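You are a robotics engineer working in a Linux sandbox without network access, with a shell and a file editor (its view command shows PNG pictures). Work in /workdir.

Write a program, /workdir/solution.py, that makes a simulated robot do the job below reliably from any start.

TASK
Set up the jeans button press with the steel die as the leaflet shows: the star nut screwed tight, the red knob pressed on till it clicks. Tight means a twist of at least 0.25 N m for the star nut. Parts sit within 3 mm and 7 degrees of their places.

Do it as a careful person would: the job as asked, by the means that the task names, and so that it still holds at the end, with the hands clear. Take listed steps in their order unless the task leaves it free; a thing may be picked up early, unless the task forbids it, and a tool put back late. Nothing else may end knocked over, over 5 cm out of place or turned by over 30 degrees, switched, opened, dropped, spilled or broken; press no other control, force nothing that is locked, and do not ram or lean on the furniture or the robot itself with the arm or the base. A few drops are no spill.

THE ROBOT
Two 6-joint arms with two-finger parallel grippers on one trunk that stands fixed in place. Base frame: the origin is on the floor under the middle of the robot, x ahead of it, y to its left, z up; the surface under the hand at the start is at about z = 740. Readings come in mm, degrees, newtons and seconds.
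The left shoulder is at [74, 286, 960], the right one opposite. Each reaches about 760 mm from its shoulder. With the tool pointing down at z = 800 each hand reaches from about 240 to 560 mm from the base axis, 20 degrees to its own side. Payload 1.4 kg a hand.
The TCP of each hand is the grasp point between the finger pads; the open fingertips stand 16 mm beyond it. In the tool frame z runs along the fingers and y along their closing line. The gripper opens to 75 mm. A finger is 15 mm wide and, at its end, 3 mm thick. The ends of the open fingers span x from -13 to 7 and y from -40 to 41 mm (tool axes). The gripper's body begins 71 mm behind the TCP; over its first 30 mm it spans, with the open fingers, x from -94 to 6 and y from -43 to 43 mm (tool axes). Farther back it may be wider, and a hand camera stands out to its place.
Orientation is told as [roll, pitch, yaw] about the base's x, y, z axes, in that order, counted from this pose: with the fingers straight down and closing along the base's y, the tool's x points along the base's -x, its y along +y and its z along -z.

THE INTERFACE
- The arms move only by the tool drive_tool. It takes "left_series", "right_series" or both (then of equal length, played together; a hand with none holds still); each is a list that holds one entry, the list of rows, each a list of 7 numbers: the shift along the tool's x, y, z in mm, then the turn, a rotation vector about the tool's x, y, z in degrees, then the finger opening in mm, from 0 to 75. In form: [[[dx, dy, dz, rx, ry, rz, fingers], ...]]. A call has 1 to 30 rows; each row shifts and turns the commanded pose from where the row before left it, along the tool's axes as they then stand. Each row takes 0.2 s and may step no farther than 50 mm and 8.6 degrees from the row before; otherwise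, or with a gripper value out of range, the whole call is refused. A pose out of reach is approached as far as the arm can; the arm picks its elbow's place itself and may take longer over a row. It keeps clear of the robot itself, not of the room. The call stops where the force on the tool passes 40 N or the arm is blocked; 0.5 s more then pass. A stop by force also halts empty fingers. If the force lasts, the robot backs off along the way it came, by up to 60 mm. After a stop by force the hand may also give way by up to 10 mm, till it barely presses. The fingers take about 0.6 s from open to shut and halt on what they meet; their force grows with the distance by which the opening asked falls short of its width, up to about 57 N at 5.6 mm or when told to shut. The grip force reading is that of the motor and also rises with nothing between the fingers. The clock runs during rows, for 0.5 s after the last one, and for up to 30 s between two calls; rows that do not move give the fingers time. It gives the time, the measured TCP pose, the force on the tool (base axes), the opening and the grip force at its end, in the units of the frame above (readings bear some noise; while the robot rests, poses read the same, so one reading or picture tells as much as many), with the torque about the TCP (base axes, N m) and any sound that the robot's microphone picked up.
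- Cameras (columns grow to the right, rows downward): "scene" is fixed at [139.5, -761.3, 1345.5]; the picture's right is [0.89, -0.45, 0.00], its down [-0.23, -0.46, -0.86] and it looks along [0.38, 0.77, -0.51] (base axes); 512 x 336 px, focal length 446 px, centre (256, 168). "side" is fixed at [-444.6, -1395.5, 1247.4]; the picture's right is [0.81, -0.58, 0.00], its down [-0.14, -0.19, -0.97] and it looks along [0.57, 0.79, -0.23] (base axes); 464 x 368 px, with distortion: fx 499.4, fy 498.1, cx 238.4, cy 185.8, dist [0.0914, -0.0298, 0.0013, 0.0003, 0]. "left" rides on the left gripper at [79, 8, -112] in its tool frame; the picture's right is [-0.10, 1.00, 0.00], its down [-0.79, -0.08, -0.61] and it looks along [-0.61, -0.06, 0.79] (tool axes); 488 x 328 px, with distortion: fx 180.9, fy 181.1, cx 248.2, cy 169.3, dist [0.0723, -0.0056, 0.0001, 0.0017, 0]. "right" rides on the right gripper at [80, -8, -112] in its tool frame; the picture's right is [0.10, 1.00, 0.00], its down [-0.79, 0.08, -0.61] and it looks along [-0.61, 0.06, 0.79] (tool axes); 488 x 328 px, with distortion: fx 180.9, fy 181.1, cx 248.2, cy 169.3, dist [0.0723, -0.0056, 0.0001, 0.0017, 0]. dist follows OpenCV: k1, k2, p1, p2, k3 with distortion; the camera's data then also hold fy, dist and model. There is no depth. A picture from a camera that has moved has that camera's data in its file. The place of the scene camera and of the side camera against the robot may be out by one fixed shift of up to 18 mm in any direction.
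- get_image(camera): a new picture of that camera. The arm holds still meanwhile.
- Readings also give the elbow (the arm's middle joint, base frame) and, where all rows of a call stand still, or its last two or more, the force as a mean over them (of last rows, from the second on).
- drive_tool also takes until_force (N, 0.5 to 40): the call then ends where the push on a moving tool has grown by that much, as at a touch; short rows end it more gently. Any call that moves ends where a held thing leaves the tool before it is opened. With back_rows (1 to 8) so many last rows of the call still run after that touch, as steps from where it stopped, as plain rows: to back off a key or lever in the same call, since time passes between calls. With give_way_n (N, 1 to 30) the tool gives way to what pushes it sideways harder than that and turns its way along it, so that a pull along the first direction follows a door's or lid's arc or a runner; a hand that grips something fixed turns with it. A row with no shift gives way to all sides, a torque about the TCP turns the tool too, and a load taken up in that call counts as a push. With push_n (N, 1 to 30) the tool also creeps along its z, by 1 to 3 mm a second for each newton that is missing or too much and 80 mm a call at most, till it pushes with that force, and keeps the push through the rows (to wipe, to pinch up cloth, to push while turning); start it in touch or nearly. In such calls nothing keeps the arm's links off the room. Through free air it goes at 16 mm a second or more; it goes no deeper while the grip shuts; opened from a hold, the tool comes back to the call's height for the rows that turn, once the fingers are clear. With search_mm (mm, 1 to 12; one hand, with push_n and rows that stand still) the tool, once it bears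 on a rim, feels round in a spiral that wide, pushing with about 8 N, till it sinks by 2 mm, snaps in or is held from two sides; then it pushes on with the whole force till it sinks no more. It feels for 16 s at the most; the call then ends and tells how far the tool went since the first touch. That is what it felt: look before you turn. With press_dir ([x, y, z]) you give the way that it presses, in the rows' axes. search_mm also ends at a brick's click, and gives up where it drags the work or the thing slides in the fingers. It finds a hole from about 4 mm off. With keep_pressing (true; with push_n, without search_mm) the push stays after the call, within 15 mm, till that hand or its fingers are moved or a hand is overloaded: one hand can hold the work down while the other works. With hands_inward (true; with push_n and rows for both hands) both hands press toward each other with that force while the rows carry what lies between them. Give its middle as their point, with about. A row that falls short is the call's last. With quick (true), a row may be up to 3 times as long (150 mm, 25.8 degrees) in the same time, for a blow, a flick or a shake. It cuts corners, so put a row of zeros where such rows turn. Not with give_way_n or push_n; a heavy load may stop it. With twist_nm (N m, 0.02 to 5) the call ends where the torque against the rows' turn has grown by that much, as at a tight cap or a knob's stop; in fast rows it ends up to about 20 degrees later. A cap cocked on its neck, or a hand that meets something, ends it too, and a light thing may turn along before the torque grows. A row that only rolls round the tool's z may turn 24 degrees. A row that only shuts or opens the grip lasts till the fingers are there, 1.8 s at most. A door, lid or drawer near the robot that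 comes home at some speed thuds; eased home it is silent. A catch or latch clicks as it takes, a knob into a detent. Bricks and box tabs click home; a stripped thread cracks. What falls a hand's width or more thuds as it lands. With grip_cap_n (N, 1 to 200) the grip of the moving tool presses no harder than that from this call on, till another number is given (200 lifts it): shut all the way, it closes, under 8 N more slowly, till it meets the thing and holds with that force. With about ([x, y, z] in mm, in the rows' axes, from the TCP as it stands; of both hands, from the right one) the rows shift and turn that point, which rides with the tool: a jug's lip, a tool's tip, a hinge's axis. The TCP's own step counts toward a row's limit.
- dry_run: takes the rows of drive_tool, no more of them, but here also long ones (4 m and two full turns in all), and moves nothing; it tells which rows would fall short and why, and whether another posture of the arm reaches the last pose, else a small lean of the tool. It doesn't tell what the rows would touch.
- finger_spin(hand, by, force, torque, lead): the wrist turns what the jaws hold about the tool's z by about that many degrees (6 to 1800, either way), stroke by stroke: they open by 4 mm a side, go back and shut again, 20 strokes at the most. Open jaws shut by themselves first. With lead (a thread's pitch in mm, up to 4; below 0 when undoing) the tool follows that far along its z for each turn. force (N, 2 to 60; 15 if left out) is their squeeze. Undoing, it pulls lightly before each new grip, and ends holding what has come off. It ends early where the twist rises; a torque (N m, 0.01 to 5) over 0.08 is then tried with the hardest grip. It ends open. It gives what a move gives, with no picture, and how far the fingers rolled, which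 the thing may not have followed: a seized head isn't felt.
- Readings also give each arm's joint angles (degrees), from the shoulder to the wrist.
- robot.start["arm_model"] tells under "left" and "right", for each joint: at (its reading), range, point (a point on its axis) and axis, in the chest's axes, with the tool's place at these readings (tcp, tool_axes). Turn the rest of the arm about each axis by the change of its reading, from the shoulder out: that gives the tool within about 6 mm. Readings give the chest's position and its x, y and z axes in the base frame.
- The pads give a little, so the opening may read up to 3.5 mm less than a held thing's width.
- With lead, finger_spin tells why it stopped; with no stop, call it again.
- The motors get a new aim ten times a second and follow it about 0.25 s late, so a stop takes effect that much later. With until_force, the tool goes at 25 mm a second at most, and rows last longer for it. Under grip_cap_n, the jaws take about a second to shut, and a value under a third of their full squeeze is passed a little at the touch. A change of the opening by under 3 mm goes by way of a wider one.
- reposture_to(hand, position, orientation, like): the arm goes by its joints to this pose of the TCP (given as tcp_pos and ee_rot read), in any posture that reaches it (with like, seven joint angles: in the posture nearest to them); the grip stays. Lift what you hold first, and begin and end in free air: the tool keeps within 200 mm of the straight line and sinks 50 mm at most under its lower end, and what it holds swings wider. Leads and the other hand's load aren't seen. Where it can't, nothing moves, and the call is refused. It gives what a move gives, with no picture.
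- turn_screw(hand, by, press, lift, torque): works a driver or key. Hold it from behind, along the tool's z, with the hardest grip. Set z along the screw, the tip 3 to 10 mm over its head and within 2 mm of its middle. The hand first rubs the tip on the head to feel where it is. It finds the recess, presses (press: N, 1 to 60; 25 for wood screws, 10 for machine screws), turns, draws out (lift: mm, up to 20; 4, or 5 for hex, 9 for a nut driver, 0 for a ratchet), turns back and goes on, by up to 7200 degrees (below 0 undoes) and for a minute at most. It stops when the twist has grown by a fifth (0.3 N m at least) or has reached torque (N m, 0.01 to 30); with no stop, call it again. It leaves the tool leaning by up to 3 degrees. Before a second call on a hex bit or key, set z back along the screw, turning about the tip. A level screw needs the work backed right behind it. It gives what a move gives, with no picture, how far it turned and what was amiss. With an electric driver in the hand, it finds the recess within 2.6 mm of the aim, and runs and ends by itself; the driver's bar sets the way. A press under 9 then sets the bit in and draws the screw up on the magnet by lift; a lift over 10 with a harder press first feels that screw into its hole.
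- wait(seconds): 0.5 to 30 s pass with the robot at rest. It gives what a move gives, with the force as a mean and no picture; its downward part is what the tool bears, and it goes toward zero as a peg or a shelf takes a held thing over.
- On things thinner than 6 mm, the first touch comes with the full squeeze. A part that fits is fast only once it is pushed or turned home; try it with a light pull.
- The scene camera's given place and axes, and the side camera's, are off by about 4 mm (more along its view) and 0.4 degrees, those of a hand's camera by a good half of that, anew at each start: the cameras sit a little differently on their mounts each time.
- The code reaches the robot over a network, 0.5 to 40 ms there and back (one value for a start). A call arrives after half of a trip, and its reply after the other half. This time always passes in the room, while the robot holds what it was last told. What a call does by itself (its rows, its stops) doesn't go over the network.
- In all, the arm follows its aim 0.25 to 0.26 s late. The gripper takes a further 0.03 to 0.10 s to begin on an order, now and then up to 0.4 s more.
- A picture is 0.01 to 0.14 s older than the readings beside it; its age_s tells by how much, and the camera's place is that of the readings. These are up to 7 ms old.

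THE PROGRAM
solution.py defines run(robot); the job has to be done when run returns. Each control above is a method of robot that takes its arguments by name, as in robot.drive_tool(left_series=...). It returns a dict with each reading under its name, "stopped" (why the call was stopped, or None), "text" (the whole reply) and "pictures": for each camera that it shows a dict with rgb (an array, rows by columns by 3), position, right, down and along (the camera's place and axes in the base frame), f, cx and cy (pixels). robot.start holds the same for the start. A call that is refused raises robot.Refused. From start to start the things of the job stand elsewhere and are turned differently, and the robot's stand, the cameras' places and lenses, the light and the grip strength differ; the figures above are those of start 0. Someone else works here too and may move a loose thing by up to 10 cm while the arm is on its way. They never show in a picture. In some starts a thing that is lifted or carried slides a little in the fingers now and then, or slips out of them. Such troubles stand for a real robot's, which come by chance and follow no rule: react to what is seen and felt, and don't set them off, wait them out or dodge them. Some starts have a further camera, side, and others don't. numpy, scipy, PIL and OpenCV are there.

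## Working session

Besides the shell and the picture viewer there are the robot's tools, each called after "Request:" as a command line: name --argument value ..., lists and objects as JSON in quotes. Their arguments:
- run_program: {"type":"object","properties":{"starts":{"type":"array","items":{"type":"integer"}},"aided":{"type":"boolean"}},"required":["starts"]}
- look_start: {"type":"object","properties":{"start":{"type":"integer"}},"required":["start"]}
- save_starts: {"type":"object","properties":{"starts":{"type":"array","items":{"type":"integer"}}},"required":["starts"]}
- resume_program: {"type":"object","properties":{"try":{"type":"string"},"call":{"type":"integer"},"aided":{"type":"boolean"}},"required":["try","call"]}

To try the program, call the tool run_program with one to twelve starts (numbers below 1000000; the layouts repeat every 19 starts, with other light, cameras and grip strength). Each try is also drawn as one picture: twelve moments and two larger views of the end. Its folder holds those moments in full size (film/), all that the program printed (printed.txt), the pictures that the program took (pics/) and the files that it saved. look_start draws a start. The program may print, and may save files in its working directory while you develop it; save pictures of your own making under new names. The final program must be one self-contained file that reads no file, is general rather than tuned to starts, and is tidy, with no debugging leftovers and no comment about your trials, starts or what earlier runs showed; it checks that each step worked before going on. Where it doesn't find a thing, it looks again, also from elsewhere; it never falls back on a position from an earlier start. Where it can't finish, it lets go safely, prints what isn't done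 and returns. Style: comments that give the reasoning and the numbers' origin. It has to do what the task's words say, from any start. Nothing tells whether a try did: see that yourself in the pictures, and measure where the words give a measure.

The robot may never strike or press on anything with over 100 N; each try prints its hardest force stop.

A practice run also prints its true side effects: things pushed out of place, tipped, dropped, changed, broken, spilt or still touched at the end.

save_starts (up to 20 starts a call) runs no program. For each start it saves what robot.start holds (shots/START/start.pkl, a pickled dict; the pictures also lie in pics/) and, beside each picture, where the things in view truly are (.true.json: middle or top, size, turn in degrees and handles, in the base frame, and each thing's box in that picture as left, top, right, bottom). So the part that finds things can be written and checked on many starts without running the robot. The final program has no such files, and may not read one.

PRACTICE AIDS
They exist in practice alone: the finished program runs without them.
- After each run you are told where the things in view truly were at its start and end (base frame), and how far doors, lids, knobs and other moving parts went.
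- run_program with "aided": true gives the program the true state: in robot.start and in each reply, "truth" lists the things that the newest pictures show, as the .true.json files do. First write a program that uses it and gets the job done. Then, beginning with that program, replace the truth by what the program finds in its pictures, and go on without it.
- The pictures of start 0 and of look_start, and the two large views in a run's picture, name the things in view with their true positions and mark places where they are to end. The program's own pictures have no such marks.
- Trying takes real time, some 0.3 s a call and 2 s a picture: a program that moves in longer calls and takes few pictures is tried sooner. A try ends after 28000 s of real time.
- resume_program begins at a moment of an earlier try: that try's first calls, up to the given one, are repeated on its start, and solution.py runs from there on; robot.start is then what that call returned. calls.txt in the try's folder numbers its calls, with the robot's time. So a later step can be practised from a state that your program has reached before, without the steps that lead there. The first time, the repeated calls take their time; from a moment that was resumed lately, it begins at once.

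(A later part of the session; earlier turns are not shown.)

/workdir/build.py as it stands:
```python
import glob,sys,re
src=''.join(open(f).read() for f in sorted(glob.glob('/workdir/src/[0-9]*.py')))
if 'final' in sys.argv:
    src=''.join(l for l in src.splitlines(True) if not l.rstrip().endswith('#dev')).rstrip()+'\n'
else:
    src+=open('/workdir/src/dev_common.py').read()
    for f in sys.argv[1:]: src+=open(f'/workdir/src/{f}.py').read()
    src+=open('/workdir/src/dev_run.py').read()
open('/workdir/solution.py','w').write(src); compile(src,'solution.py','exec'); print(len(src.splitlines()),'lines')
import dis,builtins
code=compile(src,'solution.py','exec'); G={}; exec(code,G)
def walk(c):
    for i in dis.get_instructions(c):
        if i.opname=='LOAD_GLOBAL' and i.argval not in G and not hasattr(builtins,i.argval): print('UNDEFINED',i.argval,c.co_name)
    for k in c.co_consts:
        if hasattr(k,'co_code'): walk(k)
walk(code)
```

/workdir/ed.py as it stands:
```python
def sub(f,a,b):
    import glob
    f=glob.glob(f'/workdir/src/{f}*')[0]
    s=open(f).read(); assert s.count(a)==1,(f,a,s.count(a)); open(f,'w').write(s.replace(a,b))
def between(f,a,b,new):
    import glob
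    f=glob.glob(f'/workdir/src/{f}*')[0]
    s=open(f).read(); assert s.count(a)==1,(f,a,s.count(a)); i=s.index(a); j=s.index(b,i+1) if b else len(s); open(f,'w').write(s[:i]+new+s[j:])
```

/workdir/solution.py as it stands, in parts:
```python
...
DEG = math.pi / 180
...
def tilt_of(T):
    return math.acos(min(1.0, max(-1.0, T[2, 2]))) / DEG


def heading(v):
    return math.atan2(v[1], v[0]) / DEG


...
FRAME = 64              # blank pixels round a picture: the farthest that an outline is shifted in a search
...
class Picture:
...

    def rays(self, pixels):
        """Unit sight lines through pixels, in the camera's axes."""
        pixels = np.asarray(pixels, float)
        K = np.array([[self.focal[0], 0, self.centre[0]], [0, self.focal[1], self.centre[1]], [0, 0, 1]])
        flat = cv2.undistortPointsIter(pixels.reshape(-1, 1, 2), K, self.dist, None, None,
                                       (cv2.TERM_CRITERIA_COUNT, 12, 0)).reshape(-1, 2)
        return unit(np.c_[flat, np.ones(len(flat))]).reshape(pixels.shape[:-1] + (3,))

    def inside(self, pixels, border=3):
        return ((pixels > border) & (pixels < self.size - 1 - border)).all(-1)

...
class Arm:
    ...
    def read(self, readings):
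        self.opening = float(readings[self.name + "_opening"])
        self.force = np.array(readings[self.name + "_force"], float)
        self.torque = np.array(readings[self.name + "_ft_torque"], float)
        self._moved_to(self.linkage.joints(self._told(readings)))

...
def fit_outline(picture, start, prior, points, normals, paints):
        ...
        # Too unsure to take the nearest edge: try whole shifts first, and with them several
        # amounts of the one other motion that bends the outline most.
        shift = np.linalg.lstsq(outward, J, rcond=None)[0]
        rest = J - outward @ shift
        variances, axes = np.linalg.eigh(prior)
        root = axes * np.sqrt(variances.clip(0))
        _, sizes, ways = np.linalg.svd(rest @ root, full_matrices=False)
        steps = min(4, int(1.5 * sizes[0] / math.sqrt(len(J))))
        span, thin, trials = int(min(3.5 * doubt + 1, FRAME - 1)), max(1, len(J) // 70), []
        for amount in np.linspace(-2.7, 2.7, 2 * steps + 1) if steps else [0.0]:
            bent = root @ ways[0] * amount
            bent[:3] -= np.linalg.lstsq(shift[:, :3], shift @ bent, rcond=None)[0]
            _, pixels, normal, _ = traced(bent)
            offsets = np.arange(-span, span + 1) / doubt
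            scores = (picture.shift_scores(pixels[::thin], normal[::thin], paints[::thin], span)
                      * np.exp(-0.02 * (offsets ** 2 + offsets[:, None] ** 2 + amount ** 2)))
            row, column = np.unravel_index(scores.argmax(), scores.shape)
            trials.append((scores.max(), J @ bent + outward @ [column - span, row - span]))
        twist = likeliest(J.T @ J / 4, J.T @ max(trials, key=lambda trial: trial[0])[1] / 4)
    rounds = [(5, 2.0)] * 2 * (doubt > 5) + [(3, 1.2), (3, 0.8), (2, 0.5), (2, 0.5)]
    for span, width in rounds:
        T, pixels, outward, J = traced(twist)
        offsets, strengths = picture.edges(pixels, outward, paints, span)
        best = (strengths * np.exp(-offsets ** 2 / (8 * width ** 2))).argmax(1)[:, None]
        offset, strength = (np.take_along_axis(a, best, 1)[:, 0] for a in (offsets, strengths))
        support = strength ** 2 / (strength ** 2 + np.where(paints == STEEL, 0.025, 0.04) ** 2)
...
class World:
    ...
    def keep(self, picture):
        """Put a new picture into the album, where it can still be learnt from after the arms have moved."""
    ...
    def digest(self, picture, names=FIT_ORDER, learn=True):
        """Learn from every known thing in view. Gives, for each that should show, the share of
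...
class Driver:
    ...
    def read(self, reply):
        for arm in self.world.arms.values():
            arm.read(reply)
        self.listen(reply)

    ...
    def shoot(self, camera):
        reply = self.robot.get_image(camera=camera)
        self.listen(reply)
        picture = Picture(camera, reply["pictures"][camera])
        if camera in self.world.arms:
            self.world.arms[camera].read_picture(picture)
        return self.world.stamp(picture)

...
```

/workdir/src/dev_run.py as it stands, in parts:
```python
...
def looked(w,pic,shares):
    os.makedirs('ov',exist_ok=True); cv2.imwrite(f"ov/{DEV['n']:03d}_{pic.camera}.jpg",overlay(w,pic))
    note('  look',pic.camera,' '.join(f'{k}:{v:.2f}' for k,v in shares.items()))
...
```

```bash
cd /workdir && sed -n 1586,1920p solution.py
```

```text
# ----------------------------------------------------------------------------------------------
# Moving and looking
# ----------------------------------------------------------------------------------------------
class Driver:
    def __init__(self, robot, world):
        self.robot, self.world = robot, world
        self.sounds = ""

    def listen(self, reply):
        self.sounds += "".join(line for line in reply["text"].splitlines() if line.startswith("heard"))

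    def read(self, reply):
        for arm in self.world.arms.values():
            arm.read(reply)
        self.listen(reply)

    def call(self, arm, rows, end=None, **options):
        """Runs rows, which bring the arm's aim and command to `end`, and tells whether they ran through."""
        try:
            reply = self.robot.drive_tool(**{arm.name + "_series": [np.round(rows, 4).tolist()]}, **options)
        except self.robot.Refused as refusal:
            raise Stuck(f"a move was refused ({refusal})") from refusal
        arm.aim, arm.told = end or (arm.aim, arm.told)
        self.read(reply)
        whole = not reply["stopped"] and "out of reach" not in reply["text"]
        if not whole:       # the robot goes on from where it stopped, and the arm springs back a little from there
            arm.aim, arm.told, arm.adrift = arm.q, arm.q, True
        reported = "left the tool" in (reply["stopped"] or "")
        for each in self.world.arms.values():
            if each.held and (each.opening < 0.7 * each.width or each is arm and reported):
                raise Lost(f"the {self.world.release(each).name} slipped out of the fingers")
        return whole

    def follow(self, arm, path, pace=35.0, turn=7.5, still=0, press=0.0, **options):
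        """Leads the aim through joint readings, at up to `pace` mm and `turn` degrees a row. The
        soft joints are told to go as much farther as they will give under the held part's weight
        and under a push of `press` newtons straight down its hole."""
        q = densified([arm.aim, *path], 0.5)
        T = arm.linkage.forward(q)[0]
        steps = np.linalg.norm(np.diff(T[:, :3, 3], axis=0), axis=1) / pace
        turns = np.linalg.norm(np.diff(T[:, :3, :3], axis=0), axis=(1, 2)) / math.sqrt(2) / (turn * DEG)
        bends = np.abs(np.diff(q[:, 2])) / np.where(q[1:, 2] < BENT, 4, 20)
        gone = np.r_[0, (np.max([steps, turns, bends], 0) + 1e-9).cumsum()]
        count = math.ceil(gone[-1])
        # The first and last rows of a long move are half as long, to start and stop softly.
        marks = np.linspace(0.5, gone[-1] - 0.5, count) if count > 2 else np.linspace(0, gone[-1], count + 1)[1:-1]
        aims = np.array([np.interp(np.r_[marks, [gone[-1]] * (1 + still)], gone, joint) for joint in q.T]).T
        lifts = []
        if arm.held:
            lifts = [(apply(arm.held.local, arm.held.shape.middle), SEATS[arm.held.name].weight),
                     (apply(arm.held.local, mouth_of(arm.held.name)), -press)]
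        told = aims + arm.give(aims, lifts)
        if np.abs(told[0] - aims[0] - arm.told + arm.aim).max() > 0.5:      # a change of load comes first
            ramp = densified([arm.told, arm.aim + told[0] - aims[0]], 1.5)[1:]
            aims, told = np.r_[[arm.aim] * len(ramp), aims], np.r_[ramp, told]
        T = arm.linkage.forward(np.r_[[arm.told], told])[0]
        rows = [[*move[:3, 3], *rotvec(move[:3, :3]) / DEG, arm.jaws] for move in np.linalg.inv(T[:-1]) @ T[1:]]
        for first in range(0, len(rows), 30):
            last = min(first + 30, len(rows)) - 1
            if not self.call(arm, rows[first:last + 1], (aims[last], told[last]), **options):
                return False
        return True

    def trace(self, arm, tools, **options):
        """Moves the aim as the tool would move from the first of these poses through the others."""
        q = arm.joints_for(np.array(tools))
        q = q[1:] - q[0] + arm.aim
        if arm.linkage.slack(q).min() < min(arm.linkage.slack(arm.aim) - 0.5, -4):
            raise Stuck(f"the {arm.name} arm is at the end of its reach")
        return self.follow(arm, list(q), **options)

    def nudge(self, arm, twist, **options):
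        """Moves the aim along a straight line by a twist (or a plain shift) in the room's axes."""
        twist, T = np.pad(np.asarray(twist, float), (0, 6 - len(twist))), arm.pose_at(arm.aim)
        count = int(max(norm(twist[:3]) / 8, norm(twist[3:]) / (3 * DEG))) + 1
        return self.trace(arm, [twisted(T, twist * k / count) for k in range(count + 1)], **options)

    def relax(self, arm, press=0.0):
        """Takes all strain out of the arm where it stands, but for a straight push."""
        arm.aim = arm.q
        self.follow(arm, [arm.q], press=press)

    def settle(self, arm, T, within, weights=(1, 1, 1), tries=6):
        """The joints stick, so the aim is moved by what is missing until the tool is at T."""
        for _ in range(tries):
            miss = twist_between(arm.pose, T)
            if norm(miss[:3] * weights) < within and norm(miss[3:]) < within * DEG:
                break
            if np.abs(arm.aim - arm.q).max() > 4:       # friction accounts for about 1 degree
                self.relax(arm)
                raise Stuck(f"something holds the {arm.name} hand back")
            self.nudge(arm, miss * (1.0 if norm(miss[:3]) > 5 else 0.9), pace=15)

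    def set_jaws(self, arm, opening):
        arm.jaws = opening
        self.call(arm, [[0, 0, 0, 0, 0, 0, opening]])

    def anchor(self, arm):
        """Rows count from the commanded pose, which cannot be read. Sending the arm to the very pose
        that it has makes that known again."""
        q = arm.q
        T = arm.linkage.forward(q)[0]
        angles = Rotation.from_matrix(T[:3, :3] @ FINGERS_DOWN.T).as_euler("xyz", degrees=True)
        with suppress(self.robot.Refused):      # nothing has moved then, and the next journey tries again
            self.read(self.robot.reposture_to(hand=arm.name, position=T[:3, 3].tolist(), orientation=angles.tolist(),
                                              like=np.insert(q, 2, 0).tolist()))
            arm.aim, arm.told, arm.adrift = q, q, False

    def travel(self, arm, goal):
        """Through free air to the joint readings `goal`; the other arm makes way if it must."""
        if np.abs(goal - arm.q).max() < 1.5:
            return
        if arm.adrift or np.abs(arm.aim - arm.q).max() > 2.5:
            self.anchor(arm)
        path, other = route(self.world, arm, goal), self.world.other(arm)
        if path is None and other.held is None and route(self.world, other, PARKED):
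            self.travel(other, PARKED)
            path = route(self.world, arm, goal)
        if path is None:
            raise Stuck(f"the {arm.name} arm has no free way")
        if not self.follow(arm, path, pace=28.0 if arm.held else 40.0):
            raise Stuck(f"the {arm.name} arm was stopped on its way")

    def shoot(self, camera):
        reply = self.robot.get_image(camera=camera)
        self.listen(reply)
        picture = Picture(camera, reply["pictures"][camera])
        if camera in self.world.arms:
            self.world.arms[camera].read_picture(picture)
        return self.world.stamp(picture)

    def look(self, camera, names=FIT_ORDER):
        """Takes a picture and learns from it. Gives the share of each outline that was found."""
        picture = self.shoot(camera)
        shares = self.world.digest(picture, names)
        return shares


# ----------------------------------------------------------------------------------------------
# Looking round
# ----------------------------------------------------------------------------------------------
OVERVIEW = (260, 300, 340), (40, 55, 70)        # distances (mm) and slopes (degrees) of the sight line
CLOSE_UP = (190, 215, 240, 270, 310, 360), (30, 42, 55, 68)


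class Scout:
    def __init__(self, driver):
        self.driver, self.world = driver, driver.world
        self.rounds = 0
        self.let_downs = []     # (name, place) wherever a thing has had to be searched for again

    def snap(self, camera):
        picture = self.driver.shoot(camera)
        shares = self.world.digest(picture)
        self.world.keep(picture)
        return picture

    def visit(self, target, view, arms=None):
        """Takes a picture of a point, from near and from a side that the album does not have yet."""
        world, options = self.world, []
        for arm in arms or world.arms.values():
            q, eyes, cost = viewpoints(world, arm, target, *view, other_q=PARKED)
            distance = np.linalg.norm(eyes - target, axis=1)
            cost += (distance / view[0][0]) ** 2
            for picture in world.album:
                cost += 2 * np.exp(-(np.linalg.norm(eyes - picture.pose[:3, 3], axis=1) / (0.6 * distance)) ** 2)
            for i in np.argsort(cost)[:30]:
                options.append((cost[i] + 3 * world.covered(target + PROBES, eyes[i]).mean(), arm, q[i]))
        with suppress(Stuck):       # other views can make up for one that is not to be had
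            for _, arm, q in sorted(options, key=lambda option: option[0])[:10]:
                self.driver.travel(world.other(arm), PARKED)
                if route(world, arm, q):
                    arm.jaws = 75.0     # the camera looks through between the fingers
                    self.driver.travel(arm, q)
                    return self.snap(arm.name)
        return None

    def look_round(self, centre, radius):
        """Pictures of a round area, aimed at other points each time."""
        self.rounds += 1
        count = round(radius / 60)
        for k in range(count):
            x, y, _ = centre + 0.55 * radius * towards(360 * k / count + 37 * self.rounds)
            self.visit(np.array([max(x, 270), y, TABLE_Z + 15]), OVERVIEW)

    def adopt(self, match):
        """Takes a fit for true, and measures the thing in the pictures that show it best."""
        if match.pose is None:
            return
        thing = self.world.place(match.name, match.pose, spread([3, 3, 0.05], [0.02, 0.02, 3]))
        if height_in_seat(self.world, match.name) is not None:      # no flat ground fixes its height and tilt
            thing.put(match.pose, spread(1.5, 3))
        for picture in clearest(self.world, self.world.album, thing.middle, 6, [match.name]):
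            self.world.digest(picture, [match.name])
        thing.misses = 0

    def find_base(self):
        """The base is large and of one colour, so a single picture is enough to go by."""
        def pictures():
            yield from list(self.world.album)
            for y in (0, 250, -250):
                yield self.visit(np.array([420.0, y, TABLE_Z]), OVERVIEW)
                yield self.snap("scene")

        for picture in filter(None, pictures()):
            matches = search(self.world, [picture], "base", (450, 0), 600)
            if matches and matches[0].score > FAIR:
                self.world.place("base", matches[0].pose, spread([30, 30, 0.05], [0.02, 0.02, 5]))
                self.world.digest(picture)
                return
        raise Stuck("the press is not to be seen")

    def review(self):
        """Measures in the album's pictures what was not known yet when they were taken, and drops
        those that disagree with the rest."""
        world = self.world
        for picture in list(world.album):
            shares = world.digest(picture, [name for name in FIT_ORDER if name not in picture.learnt])
            if "base" in shares and not picture.learnt:
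                world.album.remove(picture)
        for picture in world.album:
            world.restamp(picture)

    def note_leaflet(self):
        self.world.things.pop("leaflet", None)
        match = find_leaflet(self.world)
        if match.score > FAIR:
            self.world.place("leaflet", match.pose, spread(1, 1))

    def survey(self, start):
        """Finds the base, learns both arms' errors from views of it, and then finds all the rest."""
        world = self.world
        for camera in ("scene", "left", "right"):
            picture = world.stamp(Picture(camera, start["pictures"][camera]))
            if camera in world.arms:
                world.measure_mount(picture)
            world.keep(picture)
        self.find_base()
        self.review()
        press = world.things["base"].middle - EZ * 20
        for arm in world.arms.values():
            for _ in range(2):
                self.visit(press, OVERVIEW, [arm])
        self.review()
        self.note_leaflet()
        world.planes = np.array([*world.planes, *find_walls(world)])
        self.look_round(press, 360)
        self.review()
        self.note_leaflet()
        world.cloth = cKDTree(find_cloth(world))
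        for name in FIT_ORDER[1:]:
            self.adopt(self.pick_out(name, press, 400))
        missing = [name for name in FIT_ORDER if name not in world.things]
        if missing:
            self.look_round(press, 480)
            for name in missing:
                self.adopt(self.pick_out(name, press, 560))
        feet = [apply(thing.pose, thing.shape.points) for name, thing in world.things.items() if name != "leaflet"]
        world.floor = ConvexHull(np.concatenate(feet)[:, :2]).equations

    def pick_out(self, name, centre, radius):
        """Searches the album for a thing, and looks closely at the best fits before believing one."""
        world, shape = self.world, SHAPES[name]
        best = Match(FAIR - 0.06 * (shape.paint == STEEL), name, None)      # a lying die is faint in a blurred camera
        rivals = [other for other in SEATS if other != name and other not in world.things
                  and SHAPES[other].paint == shape.paint]
        for match in search(world, world.album, name, centre, radius)[:5]:
            if best.score > SURE or match.score < best.score - 0.15:
                break
            middle = apply(match.pose, shape.middle)
            for picture in (clearest(world, world.album, middle, 2) + [None])[:2]:
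                if name != "block" and (picture is None or norm(picture.pose[:3, 3] - middle) > 235):
                    self.visit(middle, CLOSE_UP)
            spot = on_ground(world, np.array([[*middle[:2], TABLE_Z]]))[0]
            match, *others = (match_at(world, world.album, each, spot) for each in [name] + rivals)
            # A fit that has proved false twice over is most likely a pattern of chance edges.
            failures = sum(which == name and norm(place - middle) < 15 for which, place in self.let_downs)
            match = match._replace(score=match.score - 0.05 * (failures > 1))
            if has_room(world, match) and all(match.score > other.score for other in [best] + others):
                best = match
        return best

    def pick_out_in_seat(self, name):
        """The fit of a part that may have fallen into its seat, wholly or partly."""
        world, seat = self.world, seat_of(self.world, name)
        top = apply(seat, EZ * SHAPES[name].height)
        for _ in range(2):
            self.visit(top, CLOSE_UP)
        pictures = clearest(world, world.album, top, 5)
        best = best_of(slide_to_fit(world, pictures, name, seat @ upright(EZ * height, turn), 2)
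                       for height in np.arange(0, SEATS[name].stroke + 1, 1.5)
                       for turn in (range(0, 60, 10) if name == "nut" else [0]))
        return best_of([best, Match(FAIR - 0.06 * (SHAPES[name].paint == DARK), name, None)])     # black on dark blue

    def find(self, name, maybe_seated=False):
        """Looks for a thing afresh: first round where it was last seen and then, unless it shows
        plainly there, all over the table. Tells whether it was found."""
        world = self.world
        lost, press = world.things.pop(name, None), world.things["base"].middle
        world.album.clear()
        areas, matches = [(press, 400), (press, 560)], [Match(0.0, name, None)]
        if lost:        # 100 mm for a move by someone else, and some more for a bounce
            areas.insert(0, (lost.middle, 180))
            self.let_downs.append((name, lost.middle))
        for index, (centre, radius) in enumerate(areas):
            self.look_round(centre, radius)
            self.snap("scene")
            new = [self.pick_out(name, centre, radius)]
            if maybe_seated and index == 0 and new[0].score < SURE:
                new.append(self.pick_out_in_seat(name))
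            matches += [match for match in new if match.pose is not None]
            if best_of(matches).score > FAIR + 0.03:
                break
        self.adopt(best_of(matches))
        return name in world.things

    def follow_moved(self, but):
        """Finds anew any loose thing that has stopped showing in its place, lest a hand run into it."""
        for name, thing in list(self.world.things.items()):
            if thing.misses > 3 and name != but and height_in_seat(self.world, name) is None:
                self.find(name)


# ----------------------------------------------------------------------------------------------
# Taking and fitting
# ----------------------------------------------------------------------------------------------
HOME = 2.0      # a part this near its depth (mm) is in; the task allows 3 and the cameras are good to 1
PITCH = 1.5     # of the stud's M10 thread
SEATING = 1860  # degrees from the thread's start until the nut meets the head: 7.75 mm of thread
TIGHT = 0.65    # N m as read: the 0.25 asked for, and room for the joints' friction in the reading


class Fitter:
```

```bash
cd /workdir && sed -n 1905,2366p solution.py
```

```text
        """Finds anew any loose thing that has stopped showing in its place, lest a hand run into it."""
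        for name, thing in list(self.world.things.items()):
            if thing.misses > 3 and name != but and height_in_seat(self.world, name) is None:
                self.find(name)


# ----------------------------------------------------------------------------------------------
# Taking and fitting
# ----------------------------------------------------------------------------------------------
HOME = 2.0      # a part this near its depth (mm) is in; the task allows 3 and the cameras are good to 1
PITCH = 1.5     # of the stud's M10 thread
SEATING = 1860  # degrees from the thread's start until the nut meets the head: 7.75 mm of thread
TIGHT = 0.65    # N m as read: the 0.25 asked for, and room for the joints' friction in the reading


class Fitter:
    def __init__(self, driver):
        self.driver, self.world = driver, driver.world
        self.transfer = None    # the leg that is under way
        self.offered = set()    # the parts that have been carried over their seats
        self.turned = 0.0       # the nut's degrees since its thread took
        self.high_readings = 0  # of the torque on the nut, above TIGHT
        self.spin = 0.0         # how the part in hand is to stand in its seat, of the ways that are alike

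    @property
    def tight(self):
        return self.high_readings > 1       # a single reading can be 0.4 N m out

    def seat(self, name):
        return seat_of(self.world, name) @ upright((0, 0, 0), self.spin)

    def make_room(self, arm, tools):
        """Parks the other arm if it is near any of these poses of the tool."""
        if self.world.arm_clearance(arm, *arm.spheres(arm.joints_for(np.array(tools)))).min() < 35:
            self.driver.travel(self.world.other(arm), PARKED)

    def watch(self, arm, target):
        """Brings the other arm's camera to see a point across the working hand's own view."""
        world, other = self.world, self.world.other(arm)
        q, eyes, cost = viewpoints(world, other, target, (170, 210, 260, 330, 420), (25, 40, 55))
        if len(q):
            sights = unit(target - eyes)
            across = np.linalg.norm(cross(sights, unit((target - arm.camera.pose[:3, 3]) * [1, 1, 0])), axis=1)
            cost += (np.linalg.norm(target - eyes, axis=1) / 150 / across.clip(0.1)) ** 2
            screen, probes = Screen(arm, False), target + PROBES
            ranked = sorted(np.argsort(cost)[:40], key=lambda i: cost[i] + 6 * screen.hides(probes, eyes[i]).mean())
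            best = next((i for i in ranked[:10] if route(world, other, q[i])), ranked[0])
            self.driver.travel(other, q[best])

    def take(self, transfer, just_found):
        """Comes down on a part from above, looking again at each stage, and lifts it."""
        world, driver, arm = self.world, self.driver, transfer.arm
        thing, how = world.things[transfer.name], HANDLING[transfer.name]
        costs = resting_costs(world, arm, thing.name, thing.pose)[:, transfer.grip]
        hold = how.symmetries[costs.argmin()] @ how.tools[transfer.grip]
        self.make_room(arm, [thing.pose @ hold])
        arm.jaws = transfer.width + GAP
        driver.travel(arm, raised(arm, shifted(thing.pose @ hold, EZ * LIFT), CRUISE))
        thing.loosen(spread([1.5, 1.5, 0], [0, 0, 2]))
        # It may have been moved meanwhile, so the first look must show it well. Closer in, and where
        # close-ups have only just shown it, a weak outline is put down to shade or glare.
        for height, within, enough in ((28, 4.0, 0.6 if just_found else 1.1), (0, 1.5, 0.5), (0, 1.5, 0.4)):
            if driver.look(arm.name).get(thing.name, 1) < enough * least_share(thing.name):
                raise Lost(f"the {thing.name} does not show in its place")
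            if height:
                driver.travel(arm, arm.joints_for(shifted(thing.pose @ hold, EZ * height)))
            driver.settle(arm, shifted(thing.pose @ hold, EZ * height), within)
        transfer.origin = arm.pose
        self.grip(arm, thing, hold, transfer.width)
        self.lift(arm)

    def lift(self, arm):
        """Straight up, until a held part is out of any hole that it is in."""
        height = height_in_seat(self.world, arm.held.name) if arm.held else None
        self.driver.nudge(arm, EZ * (LIFT if height is None else SEATS[arm.held.name].stroke + HOVER - height), pace=15)

    def grip(self, arm, thing, hold, width):
        before = inverse(arm.pose) @ thing.pose
        arm.width = width
        self.driver.set_jaws(arm, 0.0)
        if not 0.8 * width - 1 < arm.opening < width + 3:      # the pads give, and the nut has flutes
            raise Lost(f"the fingers closed to {arm.opening:.0f} mm on the {thing.name}")
        # The pads centre the part and turn its closing line onto theirs.
        pinch = apply(before @ hold, PINCH)
        turn = rot(cross((before @ hold)[:3, 1], EY))
        thing.put(pose(pinch * [1, 0, 1] - turn @ pinch, turn) @ before, spread(0.15, 0.3), arm)
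        arm.held = thing
        self.allow_slide(thing, 0.7)

    @staticmethod
    def allow_slide(thing, amount):
        """A held part can shift along the pads and swing between them; the ball can also roll."""
        roll = 1.5 * (thing.name == "knob")
        lever = carried(thing.local[:3, 3] - PINCH)
        thing.loosen(amount ** 2 * lever @ spread([1, 0, 1], [roll, 1.5, roll]) @ lever.T)

    def regard(self, arm):
        """Measures the held part with both hands' cameras. It counts as having slid only if that
        fits the pictures clearly better."""
        world, belief, thing = self.world, self.world.belief, arm.held
        pictures = [self.driver.shoot(each.name) for each in (arm, world.other(arm))]
        for picture in pictures:
            world.digest(picture, [name for name in FIT_ORDER if name != thing.name])
        x, P, trials = belief.x, belief.P, []
        for slide, handicap in ((0.25, 0.0), (2.5, 0.07), (7.0, 0.14)):
            belief.x, belief.P = x.copy(), P.copy()
            self.allow_slide(thing, slide)
            for picture in pictures:
                world.digest(picture, [thing.name])
            shares = [world.digest(picture, [thing.name], learn=False).get(thing.name) for picture in pictures]
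            share = np.mean([share for share in shares if share is not None] or [0.0])
            trials.append((share - handicap, share, belief.x, belief.P))
        _, share, belief.x, belief.P = max(trials, key=lambda trial: trial[0])
        if share < 0.7 * least_share(thing.name):
            raise Stuck(f"the {thing.name} does not show in the fingers as it was taken")

    def miss(self, thing):
        """The twist at a held part's mouth that would bring it home."""
        mouth = pose(mouth_of(thing.name))
        return twist_between(thing.pose @ mouth, self.seat(thing.name) @ mouth)

    def carry_to_seat(self, transfer):
        world, arm = self.world, transfer.arm
        thing, how = arm.held, HANDLING[transfer.name]
        costs = seating_costs(world, arm, thing.name)[:, transfer.grip]
        placed = how.symmetries[costs.argmin()] @ how.tools[transfer.grip] @ thing.local
        if placed[2, 2] < 0:        # it is the same upside down, so call its other end the foot
            flip = how.symmetries[-1]
            placed = placed @ flip
            thing.put(thing.local @ flip, spread(0.3, 0.3), arm)
        self.spin = yaw_of(min(how.symmetries, key=lambda T: norm((T - placed)[:3, :3])))
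        seat, stroke = self.seat(thing.name), SEATS[thing.name].stroke
        low, high = (shifted(seat, EZ * height) @ inverse(thing.local) for height in (0, stroke + HOVER))
        self.make_room(arm, [low, high])
        self.offered.add(thing.name)
        self.driver.travel(arm, arm.joints_for(high))
        self.watch(arm, apply(seat, mouth_of(thing.name) + EZ * (stroke + 8)))

    def line_up(self, arm):
        """Brings the held part to 3 mm above its hole, measuring on the way down."""
        thing = arm.held
        for height, within in ((11, 1.5), (3, 0.7)):
            self.regard(arm)
            above = shifted(self.seat(thing.name), EZ * (SEATS[thing.name].stroke + height))
            self.driver.settle(arm, above @ inverse(thing.local), within, weights=(1, 1, 0.3))

    def lower(self, arm, depth):
        """Lowers the held part until it is `depth` above home or bears on something."""
        thing, behind = arm.held, 0.0
        # Friction holds the arm back by up to 7 mm; farther behind its aim, it bears on something.
        while -self.miss(thing)[2] > depth and behind < 10:
            miss = self.miss(thing)
            guided = SEATS[thing.name].stroke + miss[2] > 7
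            step = np.clip(-miss[2], 3, 12) if guided else 3.0
            twist = miss * [0.8, 0.8, 0, 0.4, 0.4, 0.4] * (not guided) - [0, 0, step, 0, 0, 0]
            lever = arm.pose[:3, 3] - apply(thing.pose, mouth_of(thing.name))
            self.driver.nudge(arm, carried(lever) @ twist, pace=6)
            behind = max(behind + step - (self.miss(thing)[2] - miss[2]), 0)

    def stir(self, arm, press):
        """Leads a part that has caught round a small spiral about its hole's axis, pushing it down."""
        T, to_axis = arm.pose, self.miss(arm.held)[:3] * [1, 1, 0]
        # Three rounds, up to 4 mm out; the joints' friction takes up about half of that.
        spiral = [4 * math.sin(math.pi * t) * towards(1080 * t) + to_axis * min(4 * t, 1)
                  for t in np.linspace(0, 1, 49)]
        self.driver.relax(arm, press)
        self.driver.trace(arm, shifted(T, np.array(spiral)), pace=2, press=press)

    def clicked(self):
        return "snap" in self.driver.sounds or "click" in self.driver.sounds

    def insert(self, arm):
        """Slides the held part home. Where it catches, it is first pushed straight, then stirred,
        and failing that drawn back and lined up afresh."""
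        driver, thing = self.driver, arm.held

        def short():
            return -self.miss(thing)[2]

        for _ in range(4):
            self.line_up(arm)
            before = math.inf
            while short() < before - 2:
                before = short()
                self.lower(arm, 1.0)
                caught = short()
                driver.relax(arm, press=4.0)
                if short() > max(HOME, caught - 2):
                    self.stir(arm, 3.0)
                driver.relax(arm, press=1.5)        # with no push at all, the arm may spring up by 2 mm
                if short() < HOME:
                    self.regard(arm)       # the fingers may have gone on without the part
                    if short() < HOME:
                        return
            driver.nudge(arm, EZ * (SEATS[thing.name].stroke + 12 - short()), pace=8)
        raise Stuck(f"the {thing.name} does not go in")

    def press_on(self, arm):
        """Presses the knob onto the ram's pin until it clicks. The ram sinks on its spring meanwhile,
        so depth tells nothing, and it is let up again before the fingers open."""
        driver, knob = self.driver, arm.held
        for _ in range(3):
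            self.line_up(arm)
            driver.sounds = ""
            self.lower(arm, 1.0)
            for press in range(4, 30, 3):
                if self.clicked():
                    driver.relax(arm)
                    driver.nudge(arm, EZ * max(self.miss(knob)[2], 0), pace=5)
                    return
                driver.relax(arm, press=press)
                if press == 10 and not self.clicked():
                    self.stir(arm, 7.0)
            driver.relax(arm)
            driver.nudge(arm, EZ * (SEATS["knob"].stroke + 12 + self.miss(knob)[2]), pace=5)
        raise Stuck("the knob does not click")

    def let_go(self, arm):
        """Opens the fingers without a jolt: the part's weight is handed over first."""
        self.driver.relax(arm, press=SEATS[arm.held.name].weight)
        self.world.release(arm)
        self.driver.set_jaws(arm, arm.width + GAP)

    def back_out(self, arm):
        """Draws the open fingers up; slantwise, in the pads' plane, where the arm cannot go straight up."""
        T = arm.pose_at(arm.aim)
        ways = np.array([rot(T[:3, 1] * slant * DEG) @ EZ * 32 for slant in (0, 20, -20, 40, -40, 60, -60)])
        q = arm.joints_for(shifted(T, ways))
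        room = self.world.clearance(*arm.spheres(q)).min(1)
        best = (np.minimum(arm.linkage.slack(q), 2) + np.minimum(room, 4)).argmax()
        path = arm.joints_for(shifted(T, np.outer(np.linspace(0.25, 1, 4), ways[best])))
        self.driver.follow(arm, list(arm.linkage.bounded(path)), pace=15)

    def withdraw(self, arm, thing):
        """Leaves a part, and makes sure that it has stayed where it was left."""
        self.back_out(arm)
        shares = [self.driver.look(each.name).get(thing.name, 0) for each in (arm, self.world.other(arm))]
        if max(shares) < 0.8 * least_share(thing.name):
            raise Lost(f"the {thing.name} does not show where it was left")

    def set_down(self, transfer):
        driver, arm = self.driver, transfer.arm
        thing, how = arm.held, HANDLING[transfer.name]
        costs = resting_costs(self.world, arm, thing.name, transfer.stop)[:, transfer.grip]
        wanted = transfer.stop @ how.symmetries[costs.argmin()] @ how.tools[transfer.grip]
        stop = min(transfer.stop @ how.symmetries, key=lambda T: norm((T - wanted @ thing.local)[:3, :3]))
        self.make_room(arm, [wanted])
        driver.travel(arm, arm.joints_for(shifted(stop @ inverse(thing.local), EZ * HOVER)))
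        self.watch(arm, thing.middle)
        self.regard(arm)
        driver.settle(arm, shifted(stop @ inverse(thing.local), EZ * 3), 1.5)
        driver.nudge(arm, EZ * -7, pace=3)

    def put_back(self, transfer):
        """Returns a part that cannot be fitted as it is held to where it was taken."""
        arm = transfer.arm
        if height_in_seat(self.world, transfer.name) is not None:
            self.lift(arm)
        self.driver.travel(arm, arm.joints_for(shifted(transfer.origin, EZ * 30)))       # it may hang lower than it did
        self.touch_down(arm, 36)
        self.let_go(arm)

    def touch_down(self, arm, most):
        """Lowers the hand by at most so many mm, until it falls behind its aim."""
        top = arm.pose_at(arm.aim)[2, 3]
        for gone in np.arange(0, most, 3):
            if arm.pose[2, 3] > top - gone + 7:
                break
            self.driver.nudge(arm, EZ * -3, still=1)

    def turn_nut(self, arm, by):
        """Turns the held nut clockwise by so many degrees about the stud, pressing lightly, or until
        it is tight. The robot's twist stop can come late, so where the nut may be about to seat it is
        turned in small steps and the torque is read after each."""
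        axis, first, before, whole = seat_of(self.world, "nut"), arm.pose, self.turned, True
        for _ in range(40):
            left = before + by - self.turned
            if self.tight or left < 5:
                break
            if whole and arm.torque[2] < 0.25 and not self.high_readings:
                step = np.clip(SEATING - 150 - self.turned, min(8, left), left)
            else:
                step = 1.5 if arm.torque[2] > TIGHT else 3
            arc = [axis @ upright((0, 0, 0), -a) @ inverse(axis) @ arm.pose for a in np.linspace(0, step, 30)]
            whole = self.driver.trace(arm, arc, turn=4.5, press=3.0, still=2, twist_nm=0.5 if step > 8 else 1.1)
            self.turned = before - twist_between(first, arm.pose)[5] / DEG
            self.high_readings += int(arm.torque[2] > TIGHT)

    def note_nut(self):
        """The started nut can only be on the stud, as low as its turns have brought it."""
        height = max(SEATS["nut"].stroke - self.turned / 360 * PITCH, 0)
        T = upright(seat_of(self.world, "nut")[:3, 3] + EZ * height, yaw_of(self.world.things["nut"].pose))
        return self.world.place("nut", T, spread(0.5, [0.5, 0.5, 5]))

    def start_nut(self, arm):
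        """Sets the nut on the stud and gives it a quarter turn. A light pull then raises the soft
        arm by about 2 mm if the thread has taken, and by over twice that if it has not."""
        driver, nut = self.driver, arm.held
        for attempt in range(3):
            self.line_up(arm)
            self.lower(arm, SEATS["nut"].stroke - 2)
            driver.relax(arm, press=3.0)
            if attempt:
                self.stir(arm, 3.0)
            driver.travel(self.world.other(arm), PARKED)
            self.turn_nut(arm, 90)
            low = arm.pose[2, 3]
            driver.relax(arm, press=-4.0)
            if arm.pose[2, 3] - low < 3.7:
                return
            self.turned = 0.0
            driver.nudge(arm, EZ * 15, pace=8)
            driver.travel(arm, arm.joints_for(shifted(self.seat("nut"), EZ * 30) @ inverse(nut.local)))
            self.watch(arm, nut.middle)
        raise Stuck("the nut does not take the thread")

    def tighten(self):
        """Screws the started nut down stroke by stroke."""
        world, driver = self.world, self.driver
        arm, start, lean, span = plan_strokes(world)
        outward = heading(seat_of(world, "nut")[:3, 3] - arm.linkage.foot)

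        def tool(yaw, lean):
            return pose(apply(nut.pose, EZ * 15), tool_axes(yaw, lean)) @ pose(-PINCH)

        nut = self.note_nut()
        while not self.tight:
            if self.turned > 2 * SEATING:
                self.turned = 0.0
                raise Stuck("the nut turns without getting tight")
            if norm(arm.pose[:3, 3] - nut.middle) > 25:
                self.free_hands()
                self.make_room(arm, [tool(start, lean), tool(start - span, lean)])
                arm.jaws = STAR + GAP
                driver.travel(arm, arm.joints_for(shifted(tool(start, lean), EZ * 22)))
            else:       # the open fingers swing back round the nut
                now, leaning = facing(arm.pose)
                way = np.linspace([wrap(now - outward), leaning], [wrap(start - outward), lean], 30)
                driver.trace(arm, [arm.pose, *(tool(outward + a, b) for a, b in way)])
            driver.look(arm.name, ["base", "head", "riser", "block", "nut"])
            driver.settle(arm, tool(start, lean), 1.5)
            turned, self.turned = self.turned, 0.0      # not started after all, if the fingers miss it
            self.grip(arm, nut, inverse(nut.pose) @ tool(start, lean), STAR)
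            self.turned = turned
            self.turn_nut(arm, span)
            self.let_go(arm)
            self.note_nut()
        self.back_out(arm)

    def is_done(self, name):
        """Does the part stand in its seat, and is it fast if it has to be?"""
        if name == "nut":
            if self.tight and self.turned < SEATING - 360 * HOME / PITCH:
                raise Jammed("the nut has jammed before it met the head")
            return self.tight
        height = height_in_seat(self.world, name)
        if name == "knob":
            return height is not None and self.clicked()
        return height is not None and height < 1.5 * HOME

    def advance(self, name, just_found, shunned):
        """One leg of a part's way: to a stop on the table, into its seat, or down its thread."""
        thing, height = self.world.things[name], height_in_seat(self.world, name)
        if name == "nut" and (self.turned or height is not None):
            # Where its turns are not known, its height tells them to within one.
            self.turned = self.turned or 360 * (1 + max(SEATS["nut"].stroke - height, 0) / PITCH)
            self.tighten()
            return
        self.transfer = plan_transfer(self.world, name, shunned)
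        arm = self.transfer.arm
        self.take(self.transfer, just_found)
        if self.transfer.stop is None:
            self.carry_to_seat(self.transfer)
            {"nut": self.start_nut, "knob": self.press_on}.get(name, self.insert)(arm)
        else:
            self.set_down(self.transfer)
        self.let_go(arm)
        if not self.is_threaded(name):
            self.withdraw(arm, thing)

    def is_threaded(self, name):
        return name == "nut" and self.turned > 0

    def unload_here(self):
        """The last resort where an arm has no way: its load goes straight down onto what is under it."""
        for arm in self.world.arms.values():
            if arm.held:
                room = self.world.clearance(apply(arm.held.pose, arm.held.shape.points), 0, [arm.held.name]).min()
                self.touch_down(arm, room + 6)
                self.let_go(arm)

    def free_hands(self):
        """After a mishap: nothing stays in the fingers, and both hands are up in the clear."""
        for arm in self.world.arms.values():
            if arm.held and not self.is_threaded(arm.held.name):
                self.put_back(self.transfer)
            elif arm.held:
                self.let_go(arm)
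            if arm.jaws == 0:
                self.driver.relax(arm)
                self.driver.set_jaws(arm, min(max(arm.opening, arm.width) + GAP, 75))
            if self.world.clearance(*arm.spheres(arm.q)).min() < 15:
                self.back_out(arm)


# ----------------------------------------------------------------------------------------------
# The job
# ----------------------------------------------------------------------------------------------
LEGS = 14       # for one part: stops on the table and new tries after mishaps


def bring(scout, fitter, name):
    """Works on one part until it is seen to be in its seat."""
    unsure, upset, failed = name not in fitter.world.things, False, []
    for _ in range(LEGS):
        try:
            if upset:
                fitter.free_hands()
            fitter.transfer, upset = None, False
            scout.follow_moved(but=name)
            if unsure and not scout.find(name, maybe_seated=name in fitter.offered):
                break
            if fitter.is_done(name):
                return
            fitter.advance(name, unsure, shunned=failed[1:])      # one mishap is put down to chance
            unsure = False
        except Jammed:
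            raise
        except Stuck as trouble:
            print(f"Trying again: {trouble}.")
            if fitter.transfer:
                failed.append(fitter.transfer)
            unsure, upset = not fitter.is_threaded(name), True
    raise Stuck(f"the {name} " + ("could not be fitted" if name in fitter.world.things else "is nowhere to be seen"))


def stand_down(fitter):
    """Ends with empty hands, clear of everything, whatever has gone before."""
    for _ in range(3):
        try:
            fitter.free_hands()
            for arm in fitter.world.arms.values():
                fitter.driver.travel(arm, PARKED)
            return
        except Stuck as trouble:
            print(f"While clearing the hands: {trouble}.")
            fitter.unload_here()


def run(robot):
    driver = Driver(robot, World(robot.start))
    scout, fitter, to_do = Scout(driver), Fitter(driver), list(SEATS)
    try:
        scout.survey(robot.start)
        while to_do:
            bring(scout, fitter, to_do[0])
            del to_do[0]
    except Stuck as trouble:
        print(f"Giving up: {trouble}.")
    finally:
        stand_down(fitter)
    print(f"Not fitted: {', '.join(to_do)}." if to_do else "The press is set up.")
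```

```bash
cd /workdir && cat ed.py && grep -n "tilt_of\|\.rays(" src/*.py | grep -v "^src/[ex][0-9]" && grep -n -B3 -A4 "shares = self.world.digest" src/70_motion.py src/75_scout.py && cat src/dev_common.py
```

```text
def sub(f,a,b):
    import glob
    f=glob.glob(f'/workdir/src/{f}*')[0]
    s=open(f).read(); assert s.count(a)==1,(f,a,s.count(a)); open(f,'w').write(s.replace(a,b))
def between(f,a,b,new):
    import glob
    f=glob.glob(f'/workdir/src/{f}*')[0]
    s=open(f).read(); assert s.count(a)==1,(f,a,s.count(a)); i=s.index(a); j=s.index(b,i+1) if b else len(s); open(f,'w').write(s[:i]+new+s[j:])
src/10_geom.py:106:def tilt_of(T):
src/75_scout.py:60:        note("FOUND", match.name, match.score, thing.middle, tilt_of(thing.pose), yaw_of(thing.pose), truth_of(match.name))  #dev
src/80_ops.py:111:        note("slid", np.array([t[1] for t in trials]), twist_between(before, thing.local) * [1, 1, 1, 57, 57, 57], thing.middle, tilt_of(thing.pose), truth_of(thing.name))  #dev
src/dev_common.py:16:            T=w.things[n].pose; note('RESULT',n,round(norm(w.things[n].middle-t['centre'])),f"t{tilt_of(T):.0f}/{t['tilt']}" if tilt_of(T)>2 or t['tilt'] else '',round(wrap(yaw_of(T)-90-t['yaw'])) if n=='head' else '')
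src/70_motion.py-133-    def look(self, camera, names=FIT_ORDER):
src/70_motion.py-134-        """Takes a picture and learns from it. Gives the share of each outline that was found."""
src/70_motion.py-135-        picture = self.shoot(camera)
src/70_motion.py:136:        shares = self.world.digest(picture, names)
src/70_motion.py-137-        looked(self.world, picture, shares)  #dev
src/70_motion.py-138-        return shares
src/70_motion.py-139-
src/70_motion.py-140-
--
src/75_scout.py-13-
src/75_scout.py-14-    def snap(self, camera):
src/75_scout.py-15-        picture = self.driver.shoot(camera)
src/75_scout.py:16:        shares = self.world.digest(picture)
src/75_scout.py-17-        looked(self.world, picture, shares)  #dev
src/75_scout.py-18-        self.world.keep(picture)
src/75_scout.py-19-        return picture
src/75_scout.py-20-
TN={'die':'steel die','ring':'guide ring','riser':'square riser','head':'press head','nut':'star nut','spring':'return spring','ram':'ram','knob':'palm knob','block':'die block'}
def true_pose(n,t):
    R=rot(EZ*(t['yaw']+90)*DEG)@rot(EY*t['tilt']*DEG)
    return pose(np.array(t['centre'])-R@[0,0,t['size'][2]/2],R) if t['tilt'] else upright(t['centre'][:2]+[t['foot_top_z'][0]],t['yaw']+90)
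def overlay(w,pic,z=2):
    im=cv2.resize(pic.rgb[:,:,::-1],None,fx=z,fy=z,interpolation=cv2.INTER_CUBIC)
    for n,t in w.things.items():
        P=w.outline(pic,n,t.pose)[0]
        for u in pic.project(apply(inverse(pic.pose)@t.pose,P)): cv2.circle(im,tuple(np.rint(((u+.5)*z-.5)*16).astype(int)),8,(0,255,0),-1,cv2.LINE_AA,4)
    return im
def report(w):
    for n in TN:
        t=DEV['truth'].get(TN[n])
        if n not in w.things: note('RESULT',n,'MISSING',t and t['centre'])
        elif t:
            T=w.things[n].pose; note('RESULT',n,round(norm(w.things[n].middle-t['centre'])),f"t{tilt_of(T):.0f}/{t['tilt']}" if tilt_of(T)>2 or t['tilt'] else '',round(wrap(yaw_of(T)-90-t['yaw'])) if n=='head' else '')
```

```bash
cd /workdir && cp -r src src_bak_final && cat > e.py <<'E'
from ed import *
between('10','def tilt_of(T):','def heading','')
open('src/dev_common.py','a').write('''def tilt_of(T):
    return math.acos(min(1.0, max(-1.0, T[2, 2]))) / DEG
''')
between('25','    def rays(self, pixels):','    def inside','')
sub('70','''        picture = self.shoot(camera)
        shares = self.world.digest(picture, names)
        looked(self.world, picture, shares)  #dev
        return shares
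''','''        picture = self.shoot(camera)  #dev
        shares = self.world.digest(picture, names)  #dev
        looked(self.world, picture, shares)  #dev
        return shares  #dev
        return self.world.digest(self.shoot(camera), names)
''')
sub('75','''        shares = self.world.digest(picture)
        looked(self.world, picture, shares)  #dev
        self.world.keep(picture)
''','''        looked(self.world, picture, self.world.digest(picture))  #dev
        self.world.keep(picture)  #dev
        return picture  #dev
        self.world.digest(picture)
        self.world.keep(picture)
''')
sub('50','span, thin, trials = int(min(3.5 * doubt + 1, FRAME - 1)), max(1, len(J) // 70), []','span, thin, fits = int(min(3.5 * doubt + 1, FRAME - 1)), max(1, len(J) // 70), []')
sub('50','trials.append((scores.max()','fits.append((scores.max()')
sub('50','max(trials, key=lambda trial: trial[0])','max(fits, key=lambda fit: fit[0])')
s=open('src/80_ops.py').read()
s=s.replace('max(trials, key=lambda trial: trial[0])','max(fits, key=lambda fit: fit[0])').replace('trials','fits')
open('src/80_ops.py','w').write(s)
E
python3 e.py && python3 build.py && python3 build.py final && python3 unused.py; sed -n 338,380p solution.py; grep -n -i "trial" solution.py
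```

```text
2443 lines
2352 lines
unused def run 2340
spacing 633 class Belief:
spacing 1579 class Driver:
             .rim(rectangle(18.5, 18.5, POST_X / 2), 0, faces=-1).rim(circle(7, -POST_X / 2, count=20), 0, faces=-1)),
    "nut": (Shape(DARK).lathe([(11, 0), (11, 10)], paint=BRASS, count=24)
            .lathe([(22.8, 10), (22.8, 19.7)], lobes=lambda a: 0.887 + 0.113 * np.cos(6 * a), count=72)),
    "spring": Shape(STEEL).lathe([(8.7, 0.3), (8.7, 27.5)], count=28),
    "ram": (Shape(STEEL).lathe([(6, 0), (6, 62), (12, 62), (12, 75.5), (5, 75.5), (5, 85.5)], count=28)
            .rim(circle(11.7), 75.5, STEEL)),
    "knob": Shape(RED).lathe([(10.8, 0), (10.8, 6.5), (17.2, 12), (19.1, 17), (19.5, 22), (18.7, 26),
                              (15, 30), (6, 32.3), (1, 33)], count=48),
}.items()}


# ----------------------------------------------------------------------------------------------
# Handling: how each part can lie, be held and be fitted.
# ----------------------------------------------------------------------------------------------
PINCH = np.array([0.0, 0.0, 9.0])       # the point of the pads that holds a part: 6 mm from the tips
ROUND = 24                              # a round part is tried in steps of 15 degrees
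STAR = 44.0                             # the width of the nut's star
LEANS = np.arange(-180, 180, 5)


class Handling:
    """`turns`: how often the part repeats round its axis; `flips`: whether it is the same upside
    down. `grips`: (point, closing line, width, reluctance). `downs`: the sides it can rest on."""

    def __init__(self, name, turns, flips, grips, downs):
        shape = SHAPES[name]
        self.turns, self.round = turns, turns == ROUND
        same = [upright((0, 0, 0), 360 * k / turns) for k in range(turns)]
        self.symmetries = np.array(same + [T @ pose(EZ * shape.height, rot(EY * math.pi)) for T in same] * flips)
        self.tools, self.widths, self.reluctance = [], [], []
        for point, closing, width, reluctance in grips:
            x = EX if abs(closing[2]) > 0.5 else cross(closing, EZ)
            for lean in LEANS:
                R = np.c_[x, closing, cross(x, closing)] @ tool_axes(0, lean)
                self.tools.append(pose(point - R @ PINCH, R))
                self.widths.append(width)
                # Nothing wider than the grip may come between the fingers, whose web slopes back at 45 degrees.
                px, py, pz = apply(inverse(self.tools[-1]), shape.points).T
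                between = (px < 10) & (pz < 18) & (pz - px < 24)
                self.reluctance.append(math.inf if (between & (np.abs(py) > width / 2 + 1.5)).any() else reluctance)
        self.tools, self.widths, self.reluctance = map(np.array, (self.tools, self.widths, self.reluctance))
        self.rests = []         # poses on a surface at z = 0, with the middle over the origin
        for down in unit(downs):
```

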